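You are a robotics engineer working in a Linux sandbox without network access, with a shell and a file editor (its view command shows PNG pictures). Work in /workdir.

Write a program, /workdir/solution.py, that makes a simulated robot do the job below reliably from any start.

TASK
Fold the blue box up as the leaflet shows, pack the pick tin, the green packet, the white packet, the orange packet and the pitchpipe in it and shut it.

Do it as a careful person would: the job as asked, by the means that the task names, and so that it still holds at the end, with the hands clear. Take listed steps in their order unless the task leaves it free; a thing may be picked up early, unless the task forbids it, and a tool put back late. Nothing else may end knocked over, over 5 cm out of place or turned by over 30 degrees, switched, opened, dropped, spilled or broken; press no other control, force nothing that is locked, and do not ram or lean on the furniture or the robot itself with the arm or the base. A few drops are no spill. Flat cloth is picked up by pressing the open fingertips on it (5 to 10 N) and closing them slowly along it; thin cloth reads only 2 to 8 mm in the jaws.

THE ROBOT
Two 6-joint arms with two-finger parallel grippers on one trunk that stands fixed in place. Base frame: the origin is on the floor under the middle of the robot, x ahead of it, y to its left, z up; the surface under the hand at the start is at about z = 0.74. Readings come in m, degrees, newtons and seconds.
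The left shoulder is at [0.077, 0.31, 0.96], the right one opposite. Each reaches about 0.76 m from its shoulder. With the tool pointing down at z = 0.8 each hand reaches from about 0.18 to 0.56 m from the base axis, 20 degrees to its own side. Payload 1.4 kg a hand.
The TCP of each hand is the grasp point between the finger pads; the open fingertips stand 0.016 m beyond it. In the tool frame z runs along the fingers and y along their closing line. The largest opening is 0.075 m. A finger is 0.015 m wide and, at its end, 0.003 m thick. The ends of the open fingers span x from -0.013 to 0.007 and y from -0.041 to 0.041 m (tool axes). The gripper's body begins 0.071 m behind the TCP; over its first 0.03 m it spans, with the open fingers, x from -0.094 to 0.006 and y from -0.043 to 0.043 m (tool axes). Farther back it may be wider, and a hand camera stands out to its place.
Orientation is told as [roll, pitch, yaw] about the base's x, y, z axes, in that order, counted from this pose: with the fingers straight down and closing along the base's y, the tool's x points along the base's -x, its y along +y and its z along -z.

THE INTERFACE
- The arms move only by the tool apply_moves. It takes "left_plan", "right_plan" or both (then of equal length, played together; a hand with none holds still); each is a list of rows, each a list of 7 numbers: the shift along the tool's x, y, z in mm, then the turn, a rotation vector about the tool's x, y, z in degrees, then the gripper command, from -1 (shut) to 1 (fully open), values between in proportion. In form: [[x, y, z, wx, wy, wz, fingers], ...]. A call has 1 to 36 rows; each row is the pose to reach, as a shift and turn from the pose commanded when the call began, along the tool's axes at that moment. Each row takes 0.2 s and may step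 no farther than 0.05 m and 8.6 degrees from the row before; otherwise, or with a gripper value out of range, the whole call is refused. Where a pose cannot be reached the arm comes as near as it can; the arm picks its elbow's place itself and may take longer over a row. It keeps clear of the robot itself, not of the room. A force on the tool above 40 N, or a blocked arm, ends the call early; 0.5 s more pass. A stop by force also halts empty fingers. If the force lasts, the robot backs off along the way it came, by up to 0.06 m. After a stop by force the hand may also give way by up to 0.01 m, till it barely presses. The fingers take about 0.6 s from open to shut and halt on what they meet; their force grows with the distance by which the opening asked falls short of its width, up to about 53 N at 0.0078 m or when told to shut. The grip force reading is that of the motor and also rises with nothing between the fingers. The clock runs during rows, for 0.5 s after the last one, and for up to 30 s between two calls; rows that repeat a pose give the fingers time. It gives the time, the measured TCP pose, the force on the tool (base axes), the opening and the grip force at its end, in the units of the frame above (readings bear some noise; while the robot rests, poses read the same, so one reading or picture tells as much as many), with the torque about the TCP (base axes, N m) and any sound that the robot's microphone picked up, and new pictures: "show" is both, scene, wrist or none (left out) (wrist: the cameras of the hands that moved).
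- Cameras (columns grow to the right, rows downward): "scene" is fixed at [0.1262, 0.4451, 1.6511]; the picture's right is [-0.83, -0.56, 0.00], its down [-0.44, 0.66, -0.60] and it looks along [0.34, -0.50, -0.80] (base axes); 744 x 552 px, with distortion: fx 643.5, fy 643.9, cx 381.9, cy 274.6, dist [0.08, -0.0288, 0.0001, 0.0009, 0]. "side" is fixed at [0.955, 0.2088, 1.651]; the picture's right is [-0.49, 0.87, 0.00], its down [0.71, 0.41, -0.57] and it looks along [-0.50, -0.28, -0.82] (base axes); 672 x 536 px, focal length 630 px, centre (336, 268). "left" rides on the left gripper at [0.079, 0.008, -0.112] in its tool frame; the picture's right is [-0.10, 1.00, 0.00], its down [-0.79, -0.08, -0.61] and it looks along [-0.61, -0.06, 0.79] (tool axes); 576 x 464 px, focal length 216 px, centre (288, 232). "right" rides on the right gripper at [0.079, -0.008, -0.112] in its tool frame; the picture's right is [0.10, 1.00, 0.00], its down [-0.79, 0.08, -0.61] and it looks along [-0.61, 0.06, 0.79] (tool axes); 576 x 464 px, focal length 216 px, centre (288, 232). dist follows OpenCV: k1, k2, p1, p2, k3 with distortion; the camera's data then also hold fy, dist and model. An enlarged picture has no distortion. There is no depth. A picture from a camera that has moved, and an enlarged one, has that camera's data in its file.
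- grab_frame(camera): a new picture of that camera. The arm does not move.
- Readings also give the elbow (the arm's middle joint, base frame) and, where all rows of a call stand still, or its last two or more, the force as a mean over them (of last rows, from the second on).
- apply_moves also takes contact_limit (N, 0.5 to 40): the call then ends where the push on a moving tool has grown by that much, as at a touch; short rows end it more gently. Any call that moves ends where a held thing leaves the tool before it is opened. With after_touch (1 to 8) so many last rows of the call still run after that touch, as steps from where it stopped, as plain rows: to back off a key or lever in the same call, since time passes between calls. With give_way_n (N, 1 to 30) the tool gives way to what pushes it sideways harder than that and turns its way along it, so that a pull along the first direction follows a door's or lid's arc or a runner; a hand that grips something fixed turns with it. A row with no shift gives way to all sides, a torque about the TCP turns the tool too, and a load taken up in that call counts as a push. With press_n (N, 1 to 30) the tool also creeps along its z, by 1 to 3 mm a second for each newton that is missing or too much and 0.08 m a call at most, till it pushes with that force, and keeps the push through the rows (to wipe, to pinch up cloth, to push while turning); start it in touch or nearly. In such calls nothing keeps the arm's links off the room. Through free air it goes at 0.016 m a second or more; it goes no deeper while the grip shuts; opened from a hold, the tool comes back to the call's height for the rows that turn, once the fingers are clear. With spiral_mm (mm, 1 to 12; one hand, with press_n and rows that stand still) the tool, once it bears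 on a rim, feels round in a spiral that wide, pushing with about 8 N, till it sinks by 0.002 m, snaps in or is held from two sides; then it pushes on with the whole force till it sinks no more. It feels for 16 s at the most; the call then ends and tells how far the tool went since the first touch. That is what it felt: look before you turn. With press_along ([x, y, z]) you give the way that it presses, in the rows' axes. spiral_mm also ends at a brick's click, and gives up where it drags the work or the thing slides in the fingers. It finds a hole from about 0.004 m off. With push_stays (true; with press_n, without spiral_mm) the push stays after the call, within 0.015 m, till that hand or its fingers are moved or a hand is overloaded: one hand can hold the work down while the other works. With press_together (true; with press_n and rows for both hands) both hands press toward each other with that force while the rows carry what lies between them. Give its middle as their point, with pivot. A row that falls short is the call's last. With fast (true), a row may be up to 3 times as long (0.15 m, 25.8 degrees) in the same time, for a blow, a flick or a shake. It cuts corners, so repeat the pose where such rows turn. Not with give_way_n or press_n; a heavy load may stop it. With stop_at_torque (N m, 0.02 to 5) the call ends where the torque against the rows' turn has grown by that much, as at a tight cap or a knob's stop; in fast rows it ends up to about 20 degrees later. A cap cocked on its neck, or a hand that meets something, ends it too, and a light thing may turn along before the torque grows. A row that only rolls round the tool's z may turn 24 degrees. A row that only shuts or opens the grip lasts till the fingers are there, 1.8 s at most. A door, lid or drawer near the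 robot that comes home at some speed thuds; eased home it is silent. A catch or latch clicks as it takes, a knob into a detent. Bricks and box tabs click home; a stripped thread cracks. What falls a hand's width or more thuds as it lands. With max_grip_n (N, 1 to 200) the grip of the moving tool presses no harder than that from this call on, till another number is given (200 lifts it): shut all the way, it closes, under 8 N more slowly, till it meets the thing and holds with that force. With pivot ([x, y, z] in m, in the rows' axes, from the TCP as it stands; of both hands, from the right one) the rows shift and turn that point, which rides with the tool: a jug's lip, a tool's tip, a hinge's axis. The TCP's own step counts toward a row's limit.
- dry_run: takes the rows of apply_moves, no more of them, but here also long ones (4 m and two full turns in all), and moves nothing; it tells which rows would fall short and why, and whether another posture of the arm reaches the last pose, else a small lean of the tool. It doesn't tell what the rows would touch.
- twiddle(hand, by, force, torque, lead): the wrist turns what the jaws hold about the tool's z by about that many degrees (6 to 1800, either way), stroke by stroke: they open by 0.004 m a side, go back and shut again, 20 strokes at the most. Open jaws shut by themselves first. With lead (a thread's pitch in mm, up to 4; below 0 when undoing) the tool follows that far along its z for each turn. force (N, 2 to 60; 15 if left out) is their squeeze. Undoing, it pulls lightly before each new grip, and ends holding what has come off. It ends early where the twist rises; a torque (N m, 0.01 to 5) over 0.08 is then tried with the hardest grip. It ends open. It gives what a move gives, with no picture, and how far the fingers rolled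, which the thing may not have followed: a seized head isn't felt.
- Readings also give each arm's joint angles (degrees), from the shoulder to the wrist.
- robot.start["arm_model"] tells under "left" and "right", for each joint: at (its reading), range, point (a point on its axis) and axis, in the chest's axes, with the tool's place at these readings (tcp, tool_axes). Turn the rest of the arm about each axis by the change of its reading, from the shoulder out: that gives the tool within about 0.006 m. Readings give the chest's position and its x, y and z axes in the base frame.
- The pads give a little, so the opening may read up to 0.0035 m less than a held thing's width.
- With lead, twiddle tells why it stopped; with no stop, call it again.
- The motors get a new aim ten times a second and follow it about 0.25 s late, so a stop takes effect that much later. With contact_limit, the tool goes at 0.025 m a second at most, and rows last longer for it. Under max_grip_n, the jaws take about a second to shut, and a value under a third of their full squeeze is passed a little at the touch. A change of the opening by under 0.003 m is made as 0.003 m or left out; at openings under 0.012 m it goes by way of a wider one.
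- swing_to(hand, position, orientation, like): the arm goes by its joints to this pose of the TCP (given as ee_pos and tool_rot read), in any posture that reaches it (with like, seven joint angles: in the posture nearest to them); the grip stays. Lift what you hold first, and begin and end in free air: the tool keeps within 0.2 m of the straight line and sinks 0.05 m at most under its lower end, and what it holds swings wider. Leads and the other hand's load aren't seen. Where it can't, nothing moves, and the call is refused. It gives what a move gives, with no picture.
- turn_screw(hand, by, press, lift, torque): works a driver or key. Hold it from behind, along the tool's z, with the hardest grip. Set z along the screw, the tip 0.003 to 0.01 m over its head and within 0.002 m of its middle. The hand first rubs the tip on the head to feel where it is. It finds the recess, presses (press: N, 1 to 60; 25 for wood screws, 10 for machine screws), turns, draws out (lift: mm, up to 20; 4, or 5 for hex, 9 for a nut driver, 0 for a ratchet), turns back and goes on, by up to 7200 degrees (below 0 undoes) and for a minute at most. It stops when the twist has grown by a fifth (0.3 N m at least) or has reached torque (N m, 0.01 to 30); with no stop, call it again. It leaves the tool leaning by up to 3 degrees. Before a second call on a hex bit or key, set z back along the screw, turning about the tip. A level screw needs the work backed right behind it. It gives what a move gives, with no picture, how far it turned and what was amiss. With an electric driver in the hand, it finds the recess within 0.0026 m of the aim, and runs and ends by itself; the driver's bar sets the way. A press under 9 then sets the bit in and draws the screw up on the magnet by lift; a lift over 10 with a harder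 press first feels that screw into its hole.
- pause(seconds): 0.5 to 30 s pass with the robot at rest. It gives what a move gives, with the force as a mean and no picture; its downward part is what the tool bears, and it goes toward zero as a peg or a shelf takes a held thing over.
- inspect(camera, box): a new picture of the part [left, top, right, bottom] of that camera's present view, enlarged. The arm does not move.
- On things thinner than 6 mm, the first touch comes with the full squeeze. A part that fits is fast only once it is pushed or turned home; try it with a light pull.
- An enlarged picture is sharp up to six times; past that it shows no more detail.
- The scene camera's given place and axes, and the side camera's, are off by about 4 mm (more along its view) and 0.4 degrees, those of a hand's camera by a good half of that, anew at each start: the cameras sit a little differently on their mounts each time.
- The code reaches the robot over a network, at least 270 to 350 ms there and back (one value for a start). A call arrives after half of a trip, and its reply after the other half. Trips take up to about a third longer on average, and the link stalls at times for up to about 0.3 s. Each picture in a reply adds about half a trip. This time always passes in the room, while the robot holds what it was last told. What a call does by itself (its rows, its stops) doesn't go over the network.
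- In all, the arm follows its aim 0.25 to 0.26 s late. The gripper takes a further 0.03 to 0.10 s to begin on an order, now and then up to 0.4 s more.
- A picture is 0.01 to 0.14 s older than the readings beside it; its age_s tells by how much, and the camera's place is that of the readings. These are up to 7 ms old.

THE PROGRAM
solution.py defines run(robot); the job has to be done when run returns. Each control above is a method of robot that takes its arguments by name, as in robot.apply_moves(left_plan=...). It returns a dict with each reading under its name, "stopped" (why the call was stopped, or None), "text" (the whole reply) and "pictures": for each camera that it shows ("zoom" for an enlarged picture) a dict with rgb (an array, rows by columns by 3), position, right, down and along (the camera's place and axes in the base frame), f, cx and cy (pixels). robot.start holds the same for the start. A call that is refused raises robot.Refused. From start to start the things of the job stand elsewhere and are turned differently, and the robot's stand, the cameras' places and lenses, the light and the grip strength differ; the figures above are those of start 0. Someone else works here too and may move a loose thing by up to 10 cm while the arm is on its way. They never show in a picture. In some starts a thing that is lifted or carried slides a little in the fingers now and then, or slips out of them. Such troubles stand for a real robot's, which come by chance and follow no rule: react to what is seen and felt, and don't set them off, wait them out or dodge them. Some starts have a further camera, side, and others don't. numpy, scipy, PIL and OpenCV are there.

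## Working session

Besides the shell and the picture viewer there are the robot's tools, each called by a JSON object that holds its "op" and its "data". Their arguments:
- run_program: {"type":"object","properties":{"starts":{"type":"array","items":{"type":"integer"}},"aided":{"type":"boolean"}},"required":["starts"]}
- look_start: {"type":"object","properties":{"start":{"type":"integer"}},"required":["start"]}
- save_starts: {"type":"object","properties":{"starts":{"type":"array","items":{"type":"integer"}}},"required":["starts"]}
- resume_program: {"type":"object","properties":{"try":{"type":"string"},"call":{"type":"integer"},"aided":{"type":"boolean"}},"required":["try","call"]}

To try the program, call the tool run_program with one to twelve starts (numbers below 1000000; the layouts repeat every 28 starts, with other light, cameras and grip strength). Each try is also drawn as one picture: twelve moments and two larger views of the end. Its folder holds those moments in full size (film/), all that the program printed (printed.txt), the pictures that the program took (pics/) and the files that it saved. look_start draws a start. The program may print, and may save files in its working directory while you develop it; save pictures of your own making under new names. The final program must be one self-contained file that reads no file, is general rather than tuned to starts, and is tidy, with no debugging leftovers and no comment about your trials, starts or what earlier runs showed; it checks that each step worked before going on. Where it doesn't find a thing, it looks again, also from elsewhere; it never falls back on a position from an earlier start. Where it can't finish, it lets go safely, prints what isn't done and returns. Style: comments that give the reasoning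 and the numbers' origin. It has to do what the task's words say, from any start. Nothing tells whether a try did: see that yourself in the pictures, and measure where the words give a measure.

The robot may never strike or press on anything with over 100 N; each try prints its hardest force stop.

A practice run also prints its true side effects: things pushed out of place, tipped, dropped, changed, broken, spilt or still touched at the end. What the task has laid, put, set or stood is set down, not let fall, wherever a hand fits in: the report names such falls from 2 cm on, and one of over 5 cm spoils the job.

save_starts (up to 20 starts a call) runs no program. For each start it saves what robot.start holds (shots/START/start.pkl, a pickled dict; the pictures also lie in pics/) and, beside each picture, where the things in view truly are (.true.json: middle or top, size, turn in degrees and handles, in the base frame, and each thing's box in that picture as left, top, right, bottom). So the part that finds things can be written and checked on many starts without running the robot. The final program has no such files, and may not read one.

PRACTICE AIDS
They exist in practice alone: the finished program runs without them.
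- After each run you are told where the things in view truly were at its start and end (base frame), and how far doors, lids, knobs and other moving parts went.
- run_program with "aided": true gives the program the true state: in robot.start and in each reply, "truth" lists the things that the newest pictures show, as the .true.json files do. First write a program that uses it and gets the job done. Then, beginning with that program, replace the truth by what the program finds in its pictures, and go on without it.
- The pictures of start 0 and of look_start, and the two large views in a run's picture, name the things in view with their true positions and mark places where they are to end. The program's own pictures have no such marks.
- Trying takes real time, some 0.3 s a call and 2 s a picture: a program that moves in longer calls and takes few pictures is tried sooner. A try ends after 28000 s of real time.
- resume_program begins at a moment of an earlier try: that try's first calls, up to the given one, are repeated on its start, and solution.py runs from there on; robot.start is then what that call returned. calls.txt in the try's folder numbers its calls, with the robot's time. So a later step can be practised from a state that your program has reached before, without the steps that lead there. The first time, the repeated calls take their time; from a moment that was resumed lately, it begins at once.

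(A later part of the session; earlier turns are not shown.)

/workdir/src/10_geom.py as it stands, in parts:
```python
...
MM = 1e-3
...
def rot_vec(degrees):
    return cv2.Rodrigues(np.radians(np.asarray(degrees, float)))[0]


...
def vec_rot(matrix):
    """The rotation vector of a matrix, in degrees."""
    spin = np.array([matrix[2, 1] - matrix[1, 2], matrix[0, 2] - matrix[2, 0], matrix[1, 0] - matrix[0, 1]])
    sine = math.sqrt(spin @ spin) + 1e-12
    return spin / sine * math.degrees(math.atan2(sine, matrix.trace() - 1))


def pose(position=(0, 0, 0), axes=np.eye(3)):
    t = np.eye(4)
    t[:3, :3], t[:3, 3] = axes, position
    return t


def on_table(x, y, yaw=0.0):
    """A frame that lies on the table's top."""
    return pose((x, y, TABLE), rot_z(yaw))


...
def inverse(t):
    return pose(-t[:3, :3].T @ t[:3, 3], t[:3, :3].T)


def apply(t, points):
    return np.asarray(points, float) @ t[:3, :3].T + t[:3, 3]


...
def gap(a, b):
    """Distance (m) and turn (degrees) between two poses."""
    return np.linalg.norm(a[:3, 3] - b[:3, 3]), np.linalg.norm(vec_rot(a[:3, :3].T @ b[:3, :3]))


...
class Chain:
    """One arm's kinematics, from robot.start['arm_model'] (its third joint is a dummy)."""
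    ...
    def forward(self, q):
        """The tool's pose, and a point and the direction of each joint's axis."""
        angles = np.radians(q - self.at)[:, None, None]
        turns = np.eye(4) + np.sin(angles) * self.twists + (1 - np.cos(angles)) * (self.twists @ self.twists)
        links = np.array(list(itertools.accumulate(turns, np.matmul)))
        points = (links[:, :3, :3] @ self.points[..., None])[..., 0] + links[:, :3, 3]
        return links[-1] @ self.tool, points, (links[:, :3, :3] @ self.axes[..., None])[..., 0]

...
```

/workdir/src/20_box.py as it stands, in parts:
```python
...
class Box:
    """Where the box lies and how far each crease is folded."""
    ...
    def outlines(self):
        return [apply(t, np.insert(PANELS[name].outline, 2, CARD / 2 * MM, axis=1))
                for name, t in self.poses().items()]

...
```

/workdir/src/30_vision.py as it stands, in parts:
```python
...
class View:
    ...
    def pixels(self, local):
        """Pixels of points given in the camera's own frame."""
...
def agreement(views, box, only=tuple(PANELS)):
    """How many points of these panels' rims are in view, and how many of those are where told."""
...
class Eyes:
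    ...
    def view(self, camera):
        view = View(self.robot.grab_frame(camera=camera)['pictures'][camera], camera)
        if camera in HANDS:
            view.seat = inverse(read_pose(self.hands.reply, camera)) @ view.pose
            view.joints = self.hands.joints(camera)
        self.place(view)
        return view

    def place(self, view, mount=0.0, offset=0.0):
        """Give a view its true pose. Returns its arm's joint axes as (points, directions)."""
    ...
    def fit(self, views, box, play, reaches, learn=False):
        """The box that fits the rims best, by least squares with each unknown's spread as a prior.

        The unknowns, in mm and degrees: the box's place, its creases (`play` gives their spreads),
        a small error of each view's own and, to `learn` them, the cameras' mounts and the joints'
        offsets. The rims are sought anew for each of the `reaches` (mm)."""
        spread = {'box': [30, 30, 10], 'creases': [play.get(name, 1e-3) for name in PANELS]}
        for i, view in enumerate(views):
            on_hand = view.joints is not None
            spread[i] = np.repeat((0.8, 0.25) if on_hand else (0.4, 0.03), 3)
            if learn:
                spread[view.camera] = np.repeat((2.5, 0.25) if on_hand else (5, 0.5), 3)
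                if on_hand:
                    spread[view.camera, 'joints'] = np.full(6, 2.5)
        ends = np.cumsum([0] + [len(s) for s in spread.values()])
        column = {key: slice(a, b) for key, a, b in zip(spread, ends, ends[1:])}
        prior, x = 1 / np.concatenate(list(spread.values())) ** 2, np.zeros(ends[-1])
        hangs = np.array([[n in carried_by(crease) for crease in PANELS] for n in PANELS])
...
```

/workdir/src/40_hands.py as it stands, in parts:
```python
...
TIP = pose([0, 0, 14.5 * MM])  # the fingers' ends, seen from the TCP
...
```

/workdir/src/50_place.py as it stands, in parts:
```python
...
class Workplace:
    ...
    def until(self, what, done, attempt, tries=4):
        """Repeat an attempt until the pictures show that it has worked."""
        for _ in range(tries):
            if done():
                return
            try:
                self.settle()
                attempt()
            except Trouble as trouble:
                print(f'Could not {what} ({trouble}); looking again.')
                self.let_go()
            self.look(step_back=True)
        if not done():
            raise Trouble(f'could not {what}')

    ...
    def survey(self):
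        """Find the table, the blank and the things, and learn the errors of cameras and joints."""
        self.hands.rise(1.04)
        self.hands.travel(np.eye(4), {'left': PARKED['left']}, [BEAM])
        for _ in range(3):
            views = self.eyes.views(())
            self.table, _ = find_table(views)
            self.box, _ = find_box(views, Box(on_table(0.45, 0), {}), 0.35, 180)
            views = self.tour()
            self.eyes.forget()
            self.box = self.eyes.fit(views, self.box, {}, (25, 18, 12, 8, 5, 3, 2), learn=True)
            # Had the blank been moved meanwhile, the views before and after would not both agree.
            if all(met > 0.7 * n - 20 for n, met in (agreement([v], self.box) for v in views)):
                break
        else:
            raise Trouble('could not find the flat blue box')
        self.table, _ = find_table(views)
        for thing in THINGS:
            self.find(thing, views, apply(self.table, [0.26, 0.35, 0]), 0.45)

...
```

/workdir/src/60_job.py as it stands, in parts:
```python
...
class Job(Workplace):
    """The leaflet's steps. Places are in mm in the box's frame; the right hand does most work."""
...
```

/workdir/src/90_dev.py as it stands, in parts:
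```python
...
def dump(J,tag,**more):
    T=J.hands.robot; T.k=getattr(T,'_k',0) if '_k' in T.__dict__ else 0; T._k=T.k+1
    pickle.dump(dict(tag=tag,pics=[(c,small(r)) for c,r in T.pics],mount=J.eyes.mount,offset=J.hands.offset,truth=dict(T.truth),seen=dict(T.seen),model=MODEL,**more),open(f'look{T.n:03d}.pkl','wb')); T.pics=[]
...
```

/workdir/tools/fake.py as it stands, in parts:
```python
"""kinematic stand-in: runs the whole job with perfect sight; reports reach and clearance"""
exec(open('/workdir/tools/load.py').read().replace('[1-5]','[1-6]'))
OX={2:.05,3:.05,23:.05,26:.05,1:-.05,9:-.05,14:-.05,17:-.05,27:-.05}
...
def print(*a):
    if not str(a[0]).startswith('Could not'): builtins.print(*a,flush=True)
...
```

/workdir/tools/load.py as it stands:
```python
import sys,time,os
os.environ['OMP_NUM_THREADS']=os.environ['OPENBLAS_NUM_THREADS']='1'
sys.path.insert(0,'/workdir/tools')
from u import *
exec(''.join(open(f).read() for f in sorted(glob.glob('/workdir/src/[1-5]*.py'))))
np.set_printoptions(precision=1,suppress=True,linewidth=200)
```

```bash
cd /workdir && for r in 063_start2 063_start4 063_start10; do echo $r; grep -a "turn_ear:1438\|sweep:" runs/$r/log.txt | grep -ao "[lr]([-0-9,]*)w0F([-0-9]*,[-0-9]*,2[0-9])" | sed 's/w0//' | uniq | awk 'NR%2==1' | tr '\n' ' '; echo; done
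cat > tools/dumps.py <<'E'
exec(open('/workdir/tools/load.py').read().replace('[1-5]','[1-6]'))
class Stub:
    def __init__(s,d):
        s.start={**d['pics'][0][1],**d['model']}; s.start['pictures']={c:0 for c in d['mount']}
def load(f):
    d=pickle.load(open(f,'rb')); R=Stub(d); W=Job(R); W.eyes.mount=d['mount']; W.hands.offset=d['offset']; views=[]
    for c,r in d['pics']:
        p=dict(r['pictures'][c]); p['rgb']=cv2.imdecode(p['rgb'],1); W.hands.reply=r
        R.grab_frame=lambda camera:{'pictures':{c:p}}
        v=W.eyes.view(c); v.rgb=p['rgb']; views.append(v)
    W.box=Box(*d['result']); W.table=d.get('table')
    return d,W,views
def overlay(v,box,k=1,colour=(255,255,0)):
    im=cv2.resize(v.rgb,None,fx=k,fy=k,interpolation=cv2.INTER_CUBIC)
    for o in box.outlines():
        pts=np.vstack([np.linspace(a,b,8) for a,b in zip(o,np.roll(o,-1,0))]); loc=apply(inverse(v.pose),pts); uv=((v.pixels(loc)+.5)*k-.5)
        for i in range(len(uv)-1):
            if loc[i,2]>.02 and loc[i+1,2]>.02: cv2.line(im,tuple(np.int32(uv[i]*16)),tuple(np.int32(uv[i+1]*16)),colour,1,cv2.LINE_AA,4)
    return im[:,:,::-1].copy()
E
cat > /tmp/t4.py <<'E'
exec(open('/workdir/tools/dumps.py').read())
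run=sys.argv[1]
for f in sorted(glob.glob(f'runs/{run}/look*.pkl'))[::int(sys.argv[2])]:
    d,W,views=load(f)
    if 'doubts' not in d: continue
    o=''
    for v in views:
        if v.joints is None: continue
        h=v.camera; off0=dict(W.hands.offset); m0=dict(W.eyes.mount)
        tip=lambda: W.hands.chain[h].forward(v.joints+W.hands.offset[h])[0]@TIP
        W.eyes.place(v); a=tip(); rel=inverse(v.pose)@a; n0=agreement([v],W.box)
        if a[2,3]>.9: continue
        box=W.eyes.fit([v],W.box,{},(8,5,3,2)); b=W.box.frame@inverse(box.frame)@v.pose@rel
        box=W.eyes.fit([v],W.box,{},(8,5,3,2),learn=True); c=W.box.frame@inverse(box.frame)@v.pose@rel
        o+=f" {h[0]} at{apply(inverse(W.box.frame),a[:3,3])*1000} n{int(n0[1])}/{int(n0[0])} err{(c-a)[:3,3]*1000} {gap(a,c)[1]:.1f}"; W.hands.offset=off0; W.eyes.mount=m0
    if o: print(f[-7:-4],o.replace('. ',' '))
E
python3 /tmp/t4.py 063_start2 4
```

```text
063_start2
r(-3,-14,3)F(0,-3,26) r(-3,-14,3)F(0,-2,25) l(-7,18,-6)F(1,6,25) l(-5,14,-5)F(-2,1,24) l(-6,13,-5)F(-1,2,22) l(-5,30,-5)F(-1,3,24) l(-8,33,-5)F(0,3,25) 
063_start4
r(-2,-16,-1)F(1,0,22) r(-2,-15,-1)F(2,-2,21) l(-4,14,-2)F(-2,3,23) r(-37,-32,-1)F(0,-3,21) l(-38,30,-1)F(0,1,23) r(190,-13,-0)F(-10,-6,28) r(190,-12,0)F(-7,-6,25) l(190,12,-2)F(-7,7,27) 
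063_start10
r(-2,-15,0)F(0,-1,22) r(-2,-14,1)F(0,-1,22) l(-3,14,-1)F(-1,3,25) r(-2,-29,1)F(0,-1,24) l(-3,30,-1)F(-1,3,25) 
081  l at[-34.2 125.5  72 ] n241/259 err[-0.9 -0.8 -0.5] 0.3 r at[  -0.1 -102.2   72.4] n237/281 err[-0.4 -0.4 -1.8] 0.5
113  l at[-14.1 120   70 ] n255/267 err[ 0  -0.8  0.2] 0.1 r at[  -2.1 -110.8   69.7] n213/231 err[-0.3  0.8 -2.1] 0.4
139  r at[ 15.1 119.6 115.6] n55/221 err[-1.9 -1.4 -8.2] 0.9
165  r at[-3.1 70.9 65.2] n36/207 err[-3.9 -2.2 -9.7] 0.9
212  r at[  1.7 102.4  71.8] n71/215 err[-2.1 -2.9 -8.4] 0.9
239  l at[ -3.3 111.9  59.3] n219/256 err[-0.7 -1.8  0.3] 0.2 r at[   2.7 -114.9   61.8] n193/207 err[-0.1  1.6 -1.7] 0.3
266  r at[ 23.8  84  121.4] n68/238 err[-4.6 -1.3 -8.8] 0.8
294  r at[ -0.5 106.5  80.1] n136/199 err[-0.6 -0.3 -6.1] 0.8
318  r at[  -3.9 -105.1   67.6] n157/176 err[-0.6  0.3 -2.9] 0.1
347  l at[-5.5 11.8 76.1] n197/200 err[-0.6 -0.6 -0.6] 0.2 r at[  -1.8 -157.8   76.6] n173/197 err[ 0.5 -1.4  1.8] 0.7
376  l at[111.7 122   68.1] n125/193 err[ 1.9 -2.2  0.8] 0.7 r at[ -2.3 -35.2  72.4] n207/216 err[-0.1  0.3 -1.1] 0.4
406  l at[-3.4 27.7 69.6] n210/220 err[-0.4 -0.8  0.6] 0.1 r at[ 112.7 -130.3   63.9] n135/201 err[ 0.6 -1.1 -1.4] 0.4
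436  l at[-4.6 29  68.3] n201/211 err[-0.9 -0.9 -0.4] 0.3 r at[ 112.1 -130.9   67.5] n132/203 err[ 0.1 -0.4 -2.2] 0.4
```

```bash
cd /workdir && cat > /tmp/t5.py <<'E'
src=open('/workdir/tools/dumps.py').read()
exec(src)
import inspect
code=open('/workdir/src/30_vision.py').read().replace("(0.8, 0.25) if on_hand","(15, 2.5) if on_hand").replace("'box': [30, 30, 10]","'box': [1e-3,1e-3,1e-3]"); exec(code)
for run in sys.argv[1:]:
  out=[]
  for f in sorted(glob.glob(f'runs/{run}/look*.pkl')):
    d,W,views=load(f)
    if 'doubts' not in d and d['tag']!='survey': continue
    t=d['truth']['blue box']
    if t.get('tilt',0)>0 or d['seen'].get('back',0)>2: continue
    box=Box(on_table(*t['centre'][:2],t['yaw']+90),{k:v for k,v in d['seen'].items()})
    if d['tag']=='survey': bias=inverse(box.frame)@W.box.frame
    box=Box(W.box.frame,{**W.box.angles})
    for v in views:
        if v.joints is None: continue
        W.eyes.fit([v],box,{},(14,10,7,5,3,2,2)); n=agreement([v],box)
        if n[1]>120 and n[1]>.8*n[0]: out.append((v.camera,v.joints,v.seat,v.pose.copy(),d['tag']=='survey',n))
  pickle.dump((out,W.hands.chain['left'].__dict__,W.hands.chain['right'].__dict__),open(f'/tmp/cal_{run}.pkl','wb')); print(run,len(out))
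E
python3 /tmp/t5.py 063_start2 063_start4 063_start10 062_start1 062_start10
cat > /tmp/t6.py <<'E'
exec(open('/workdir/tools/load.py').read())
from scipy.optimize import least_squares
def grav(ch,q):
    t,p,a=ch.forward(q); M=[(p[2],0.9),(p[3],0.9),(apply(t,[-.02,0,-.15]),1.0)]  # masses
    return np.array([sum(np.cross(c-p[j],[0,0,-9.8*m])@a[j] for k,(c,m) in enumerate(M) if j<(2,3,6)[k]) for j in range(6)])
for run in sys.argv[1:]:
  out,L,R=pickle.load(open(f'/tmp/cal_{run}.pkl','rb'))
  for h,dd in (('left',L),('right',R)):
    ch=Chain.__new__(Chain); ch.__dict__=dd; D=[o for o in out if o[0]==h]; G=[grav(ch,o[1]) for o in D]
    for name,use in (('none',[]),('j2',[1]),('j23',[1,2]),('j2345',[1,2,3,4])):
        def res(x):
            r=[]
            for o,g in zip(D,G):
                c=np.zeros(6); c[use]=x[12:]; seat=o[2]
                T=ch.forward(o[1]+x[:6]+c*g)[0]; P=T@seat@pose(x[6:9]*MM,rot_vec(x[9:12])); Tm=o[3]@inverse(inverse(T)@P)
                r+=[*((Tm@TIP-T@TIP)[:3,3]/MM),*(2*vec_rot(Tm[:3,:3]@T[:3,:3].T))]
            return np.r_[r,x[:6]/2.5,x[6:9]/2.5,x[9:12]/.25,x[12:]/3]
        s=least_squares(res,np.zeros(12+len(use)),loss='soft_l1'); r=s.fun[:6*len(D)].reshape(-1,6)
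        print(run[-7:],h[0],len(D),name,'rms',np.sqrt((r**2).mean(0)),'max',np.abs(r[:,:3]).max().round(1),'off',s.x[:6],'m',s.x[6:9],'c',np.round(s.x[12:]*100).astype(int))
E
python3 /tmp/t6.py 063_start2 063_start4 063_start10
```

```text
063_start2 95
063_start4 51
063_start10 47
062_start1 26
062_start10 53
_start2 l 37 none rms [0.7 0.9 0.7 0.4 0.2 0.3] max 2.0 off [ 0.2  0.8 -0.8  2.5  2.7  0.1] m [-2.1  1.7  2.4] c []
_start2 l 37 j2 rms [0.7 0.9 0.7 0.4 0.3 0.3] max 1.9 off [ 0.2  1.4 -0.9  2.6  2.7  0.1] m [-2.1  1.8  1.9] c [-4]
_start2 l 37 j23 rms [0.7 0.9 0.7 0.4 0.3 0.3] max 2.0 off [ 0.2  1.3 -0.7  2.6  2.7  0.1] m [-2.   1.8  1.8] c [-3 -7]
_start2 l 37 j2345 rms [0.7 0.9 0.7 0.4 0.3 0.3] max 2.1 off [ 0.1  1.  -0.3  2.6  2.7  0.1] m [-2.1  1.1  2.2] c [ -1 -16  69 109]
_start2 r 58 none rms [0.8 1.  2.1 0.7 0.4 0.7] max 4.5 off [-0.1  0.6 -0.2 -1.1 -2.5 -2. ] m [ 1.3 -0.4 -6.3] c []
_start2 r 58 j2 rms [1.  1.  1.4 0.5 0.5 0.6] max 3.7 off [-0.  -1.7  0.8 -1.7 -2.2 -1.9] m [ 0.6  0.1 -4.5] c [17]
_start2 r 58 j23 rms [0.9 1.  1.3 0.6 0.4 0.6] max 3.7 off [-0.1 -1.8  1.8 -1.5 -2.3 -1.9] m [ 0.7 -0.3 -4.5] c [ 20 -32]
_start2 r 58 j2345 rms [1.  1.  1.3 0.6 0.4 0.5] max 3.7 off [-0.1 -2.2  2.1 -1.3 -2.4 -1.9] m [ 1.  -2.2 -4.7] c [ 23 -48 101 361]
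_start4 l 21 none rms [0.6 0.8 1.1 0.2 0.4 0.4] max 2.4 off [0.4 0.2 0.4 0.1 1.6 0.7] m [ 0.2 -0.2 -2. ] c []
_start4 l 21 j2 rms [0.7 0.8 1.  0.3 0.3 0.4] max 2.4 off [ 0.4 -0.3  0.5  0.   1.6  0.7] m [ 0.1 -0.2 -1.5] c [4]
_start4 l 21 j23 rms [0.7 0.8 1.  0.3 0.3 0.4] max 2.4 off [ 0.4 -0.4  0.7  0.   1.6  0.7] m [ 0.2 -0.2 -1.6] c [ 5 -4]
_start4 l 21 j2345 rms [0.6 0.8 1.  0.3 0.3 0.4] max 2.4 off [ 0.4 -0.6  1.   0.1  1.5  0.7] m [ 0.2 -1.  -1.5] c [  7 -13  50 140]
_start4 r 30 none rms [0.3 0.8 0.6 0.4 0.3 0.4] max 2.7 off [ 0.6  0.1  0.3 -0.9  1.5  2.5] m [2.6 2.  4.7] c []
_start4 r 30 j2 rms [0.3 0.8 0.5 0.4 0.3 0.3] max 2.7 off [ 0.6 -0.3  0.5 -0.9  1.6  2.5] m [2.4 2.1 5.1] c [3]
_start4 r 30 j23 rms [0.3 0.8 0.5 0.4 0.3 0.3] max 2.6 off [ 0.6 -0.2  0.2 -1.   1.6  2.5] m [2.5 2.1 5.1] c [2 7]
_start4 r 30 j2345 rms [0.3 0.8 0.5 0.4 0.3 0.3] max 2.6 off [ 0.6 -0.3  0.2 -1.   1.6  2.5] m [2.5 1.9 5. ] c [ 3  6 11 63]
start10 l 18 none rms [0.7 1.3 1.2 0.3 0.4 0.5] max 3.4 off [ 0.6  0.   0.7 -2.2  0.2 -1.2] m [-0.   1.2 -1.3] c []
start10 l 18 j2 rms [0.7 1.3 1.1 0.4 0.3 0.5] max 3.3 off [ 0.6 -1.   1.  -2.3  0.2 -1.1] m [ 0.   1.2 -0.5] c [8]
start10 l 18 j23 rms [0.7 1.3 1.1 0.4 0.3 0.5] max 3.3 off [ 0.6 -0.8  0.4 -2.4  0.2 -1.1] m [-0.1  1.3 -0.3] c [ 5 16]
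start10 l 18 j2345 rms [0.7 1.2 1.1 0.5 0.3 0.4] max 3.1 off [ 0.6 -1.2  0.6 -2.4  0.1 -1.1] m [ 0.   0.4 -0.2] c [  8   9  54 185]
start10 r 29 none rms [1.2 1.4 1.  0.7 0.3 0.4] max 3.3 off [ 0.1  0.5 -0.6  0.7  0.9 -3.1] m [ 1.   1.5 -5. ] c []
start10 r 29 j2 rms [1.2 1.5 1.  0.6 0.4 0.4] max 3.4 off [ 0.1  0.8 -0.7  0.7  0.9 -3.1] m [ 1.   1.5 -5.4] c [-2]
start10 r 29 j23 rms [1.2 1.5 1.  0.6 0.4 0.4] max 3.4 off [ 0.1  0.8 -0.7  0.7  0.9 -3.1] m [ 1.   1.5 -5.4] c [-2 -1]
start10 r 29 j2345 rms [1.1 1.4 1.  0.6 0.4 0.4] max 3.3 off [ 0.   0.2 -0.1  1.3  0.9 -3.2] m [ 1.1  0.1 -4. ] c [  3 -21 136  24]
```

```bash
cd /workdir && ls && wc -l src/*.py
```

```text
__pycache__
b.sh
dev.sh
exp
last.sh
old
pics
runs
shots
solution.py
src
start0
tools
v
  157 src/10_geom.py
  152 src/20_box.py
  413 src/30_vision.py
  214 src/40_hands.py
  370 src/50_place.py
  426 src/60_job.py
  105 src/90_dev.py
 1837 total
```

```bash
cd /workdir && cat src/10_geom.py src/20_box.py
```

```text
import collections
import dataclasses
import functools
import itertools
import math

import cv2
import numpy as np
from scipy.spatial.distance import cdist
from scipy.spatial.transform import Rotation

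MM = 1e-3
TABLE = 0.74  # the height of the table's top
HANDS = ('left', 'right')
SIGN = {'left': 1, 'right': -1}
OTHER = {'left': 'right', 'right': 'left'}
TOOL_DOWN = np.diag([-1.0, 1.0, -1.0])  # the tool's axes at roll = pitch = yaw = 0


class Trouble(Exception):
    """A step did not work."""


class Slipped(Trouble):
    """What a hand held has left it."""


# --------------------------------------------------------------------------- geometry

def rot_vec(degrees):
    return cv2.Rodrigues(np.radians(np.asarray(degrees, float)))[0]


def rot_z(degrees):
    return rot_vec((0, 0, degrees))


def vec_rot(matrix):
    """The rotation vector of a matrix, in degrees."""
    spin = np.array([matrix[2, 1] - matrix[1, 2], matrix[0, 2] - matrix[2, 0], matrix[1, 0] - matrix[0, 1]])
    sine = math.sqrt(spin @ spin) + 1e-12
    return spin / sine * math.degrees(math.atan2(sine, matrix.trace() - 1))


def pose(position=(0, 0, 0), axes=np.eye(3)):
    t = np.eye(4)
    t[:3, :3], t[:3, 3] = axes, position
    return t


def on_table(x, y, yaw=0.0):
    """A frame that lies on the table's top."""
    return pose((x, y, TABLE), rot_z(yaw))


def heading(t):
    return math.degrees(math.atan2(t[1, 0], t[0, 0]))


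def inverse(t):
    return pose(-t[:3, :3].T @ t[:3, 3], t[:3, :3].T)


def apply(t, points):
    return np.asarray(points, float) @ t[:3, :3].T + t[:3, 3]


def turn_about(point, axis, degrees):
    r = rot_vec(np.multiply(axis, degrees))
    return pose(point - r @ point, r)


def unit(v):
    v = np.asarray(v, float)
    return v / np.linalg.norm(v, axis=-1, keepdims=True)


def wrap(degrees, period=360):
    return (degrees + period / 2) % period - period / 2


def blend(a, b, s):
    """The pose a share s of the way from a to b."""
    turn = vec_rot(a[:3, :3].T @ b[:3, :3])
    return pose(a[:3, 3] + s * (b[:3, 3] - a[:3, 3]), a[:3, :3] @ rot_vec(s * turn))


def gap(a, b):
    """Distance (m) and turn (degrees) between two poses."""
    return np.linalg.norm(a[:3, 3] - b[:3, 3]), np.linalg.norm(vec_rot(a[:3, :3].T @ b[:3, :3]))


def rectangle(x0, x1, y0, y1):
    return np.array([(x0, y0, 0), (x1, y0, 0), (x1, y1, 0), (x0, y1, 0)], float)


def distances(blocks, spheres):
    """How far each sphere (x, y, z, radius) is from the nearest block (frame, low, high)."""
    frames, low, high = map(np.array, zip(*blocks))
    local = (spheres[:, :3] - frames[:, None, :3, 3]) @ frames[:, :3, :3]
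    beyond = np.maximum(low[:, None] - local, local - high[:, None])
    signed = np.linalg.norm(np.maximum(beyond, 0), axis=2) + np.minimum(beyond.max(2), 0)
    return signed.min(0) - spheres[:, 3]


def read_pose(reply, hand):
    axes = Rotation.from_euler('xyz', reply[hand + '_tool_rot'], degrees=True).as_matrix()
    return pose(reply[hand + '_ee_pos'], axes @ TOOL_DOWN)


class Chain:
    """One arm's kinematics, from robot.start['arm_model'] (its third joint is a dummy)."""
    USED = [0, 1, 3, 4, 5, 6]

    def __init__(self, start, hand):
        model = start['arm_model'][hand]
        chest = pose(start['chest position'], np.array(start['chest axes']).T)
        self.at = np.array(model['at'])[self.USED]
        self.low, self.high = np.array(model['range'])[self.USED].T
        self.points = apply(chest, np.array(model['point'])[self.USED])
        self.axes = unit(np.array(model['axis'])[self.USED] @ chest[:3, :3].T)
        axes = Rotation.from_matrix(np.array(model['tool_axes']).T).as_matrix()
        self.tool = chest @ pose(model['tcp'], axes)
        # A joint's motion is the exponential of its twist, which Rodrigues' formula gives.
        self.twists = np.zeros((6, 4, 4))
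        self.twists[:, :3, :3] = np.cross(np.eye(3), self.axes[:, None])
        self.twists[:, :3, 3] = np.cross(self.points, self.axes)

    def forward(self, q):
        """The tool's pose, and a point and the direction of each joint's axis."""
        angles = np.radians(q - self.at)[:, None, None]
        turns = np.eye(4) + np.sin(angles) * self.twists + (1 - np.cos(angles)) * (self.twists @ self.twists)
        links = np.array(list(itertools.accumulate(turns, np.matmul)))
        points = (links[:, :3, :3] @ self.points[..., None])[..., 0] + links[:, :3, 3]
        return links[-1] @ self.tool, points, (links[:, :3, :3] @ self.axes[..., None])[..., 0]

    def guess(self, goal):
        """A posture near the one for this pose: the arm turned toward it, the wrist rolled."""
        toward = goal[:3, 3] - 0.2 * goal[:3, 2] - self.points[0]
        swing = math.degrees(math.atan2(toward[1], toward[0]))
        yaw = math.degrees(math.atan2(-goal[0, 1], goal[1, 1]))
        return np.array([swing, 35, 110, 25, 90, np.clip(wrap(swing - yaw), -110, 110)])

    def solve(self, goal, q, margin=2.0):
        """Joint angles for a pose by damped least squares, and whether they reach it."""
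        q = np.array(q, float)
        for _ in range(20):
            t, points, axes = self.forward(q)
            turn = np.radians(vec_rot(goal[:3, :3] @ t[:3, :3].T))
            error = np.r_[goal[:3, 3] - t[:3, 3], 0.2 * turn]
            if np.linalg.norm(error) < 1e-4:
                return q, True
            jac = np.vstack([np.cross(axes, t[:3, 3] - points).T, 0.2 * axes.T])
            step = np.degrees(np.linalg.solve(jac.T @ jac + 1e-5 * np.eye(6), jac.T @ error))
            step *= min(1.0, 25 / np.abs(step).max())
            q = np.clip(q + step, self.low + margin, self.high - margin)
        return q, False


# --------------------------------------------------------------------------- the box

# The blank in its own frame, in mm, measured in rectified close-ups: the origin is on the table
# under the floor's middle, x points to the lid, y to the left. The creases lie in the middle of
# the card's thickness. A panel is (parent, point on its crease, the crease's direction, outline);
# a positive angle lifts it off the table. The floor's own angle is its tilt about the back crease.
CARD = 3.0
Panel = collections.namedtuple('Panel', 'parent point axis outline')


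def make_panels():
    def both_halves(half):
        return half + [(x, -y) for x, y in reversed(half)]

    panels = {
        'floor': (None, (71.5, 0), (0, 1), both_halves([(-71.5, 86.5), (71.5, 86.5)])),
        'front': ('floor', (-71.5, 0), (0, 1), both_halves([(-118.6, 87.5), (-71.5, 87.5)])),
        'top': ('front', (-118.6, 0), (0, 1), both_halves([(-125.3, 83.4), (-118.6, 83.4)])),
        'inner': ('top', (-125.3, 0), (0, 1), both_halves(
            [(-170.7, 29), (-173.7, 31), (-173.7, 63), (-170.7, 65), (-170.7, 80.4), (-125.3, 83.2)])),
        'back': ('floor', (71.5, 0), (0, -1), both_halves([(71.5, 86.5), (119, 86.5)])),
        'lid': ('back', (119, 0), (0, -1), both_halves([(119, 81.8), (251.5, 81.8)])),
        'flap': ('lid', (251.5, 0), (0, -1), both_halves([(251.5, 76.5), (289.9, 65)])),
    }
    for side, s in (('left', 1), ('right', -1)):
        def mirrored(points):
            return [(x, s * y) for x, y in points][::s]

        panels[side + ' side'] = ('floor', (0, s * 86.5), (s, 0), mirrored(
            [(-69, 86.5), (-69, 133.2), (69, 133.2), (69, 86.5)]))
        panels[side + ' front ear'] = (side + ' side', (-68, 0), (0, 1), mirrored(
            [(-128.4, 89.4), (-128.4, 121), (-108.3, 131.4), (-68, 131.4), (-68, 89.4)]))
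        panels[side + ' back ear'] = (side + ' side', (68, 0), (0, -1), mirrored(
            [(68, 89.4), (68, 131.4), (103, 131.4), (122.4, 121), (122.4, 89.4)]))
        panels[side + ' wing'] = ('lid', (0, s * 81.8), (s, 0), mirrored(
            [(125, 81.8), (126.8, 90.3), (131.6, 97.4), (140.2, 104.8), (151.6, 112.4),
             (167.5, 120.3), (229.4, 120.3), (244.3, 81.8)]))
    return {name: Panel(parent, np.array([*point, CARD / 2]) * MM, np.array([*axis, 0.0]),
                        np.array(outline, float) * MM)
            for name, (parent, point, axis, outline) in panels.items()}


PANELS = make_panels()
SLOTS = [np.array([(-67, s * 29), (-62.8, s * 29), (-62.8, s * 66), (-67, s * 66)])[::s] * MM
         for s in (1, -1)]


def panel_poses(angles):
    """For each panel, the motion from its place in the flat blank to its folded place."""
    poses = {}
    for name, (parent, point, axis, _) in PANELS.items():
        poses[name] = poses.get(parent, np.eye(4)) @ turn_about(point, axis, angles.get(name, 0.0))
    return poses


def carried_by(name):
    """A panel and all those that hang on it."""
    return [name] + [n for child, panel in PANELS.items() if panel.parent == name
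                     for n in carried_by(child)]


def on_panel(name, angles, x, y, off):
    """Where the blank's point (x, y) goes, taken `off` out from the panel's outer face (mm)."""
    return apply(panel_poses(angles)[name], np.array([x, y, -off]) * MM) / MM


def inside(outline, xy):
    """Which points lie within an outline (crossing count)."""
    a, b = outline, np.roll(outline, -1, 0)
    x, y = xy[..., 0, None], xy[..., 1, None]
    crossing = a[:, 0] + (y - a[:, 1]) * (b[:, 0] - a[:, 0]) / (b[:, 1] - a[:, 1] + 1e-12)
    return (((a[:, 1] > y) != (b[:, 1] > y)) & (x < crossing)).sum(-1) % 2 == 1


def rim_samples(spacing=0.004):
    """Points along each panel's rim: (points, outward directions, is it a cut and not a crease)."""
    rims = {}
    for name, (*_, outline) in PANELS.items():
        points, outward = [], []
        for loop in [outline] + (SLOTS if name == 'floor' else []):
            for a, b in zip(loop, np.roll(loop, -1, 0)):
                n = int(np.linalg.norm(b - a) / spacing)
                points += [a + (b - a) * (i + 0.5) / n for i in range(n)]
                outward += [unit([a[1] - b[1], b[0] - a[0]])] * n
        points, outward = np.array(points), np.array(outward)
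        beyond = points + 0.0012 * outward
        crease = np.any([inside(other.outline, beyond) for key, other in PANELS.items()
                         if key != name and key != 'floor'], 0)
        if name != 'floor':
            crease |= inside(PANELS['floor'].outline, beyond)
        zeros = np.zeros((len(points), 1))
        rims[name] = np.hstack([points, zeros + CARD / 2 * MM]), np.hstack([outward, zeros]), ~crease
    return rims


RIMS = rim_samples()


@dataclasses.dataclass(frozen=True)
class Box:
    """Where the box lies and how far each crease is folded."""
    frame: np.ndarray
    angles: dict

    def folded(self, angles):
        return Box(self.frame, {**self.angles, **angles})

    def poses(self):
        return {name: self.frame @ t for name, t in panel_poses(self.angles).items()}

    def outlines(self):
        return [apply(t, np.insert(PANELS[name].outline, 2, CARD / 2 * MM, axis=1))
                for name, t in self.poses().items()]

    def blocks(self):
        return [(t, [*PANELS[name].outline.min(0), 0], [*PANELS[name].outline.max(0), CARD * MM])
                for name, t in self.poses().items()]


# --------------------------------------------------------------------------- the things to pack

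@dataclasses.dataclass(frozen=True)
class Thing:
    """Sizes in mm. Its frame lies under its middle, with x along its longer side."""
    name: str
    colour: str
    size: tuple
    slot: tuple  # its place on the box's floor: x, y and turn
    round: bool = False

    def footprint(self, margin=0.0):
        x, y = self.size[0] / 2 + margin, self.size[1] / 2 + margin
        if self.round:
            return np.array([rot_z(a) @ [x, 0, 0] for a in range(0, 360, 15)]) * MM
        return rectangle(-x, x, -y, y) * MM

    def block(self, frame):
        x, y, z = np.array(self.size) * MM
        return frame, [-x / 2, -y / 2, 0], [x / 2, y / 2, z]


# The slots make two rows. They leave 7 mm or more between the things and to where the flap, the
# wings and the ears come to stand, and 17 mm for the fingers.
THINGS = [
    Thing('pick tin', 'red', (58, 42, 17), (38, 37, 90)),
    Thing('green packet', 'green', (56, 36, 18), (-22, 49, 0)),
    Thing('white packet', 'white', (62, 26, 17), (-21, 1, 0)),
    Thing('orange packet', 'orange', (48, 38, 20), (-26, -48, 0)),
    Thing('pitchpipe', 'black', (52, 52, 17), (33, -40, 0), round=True),
]
```

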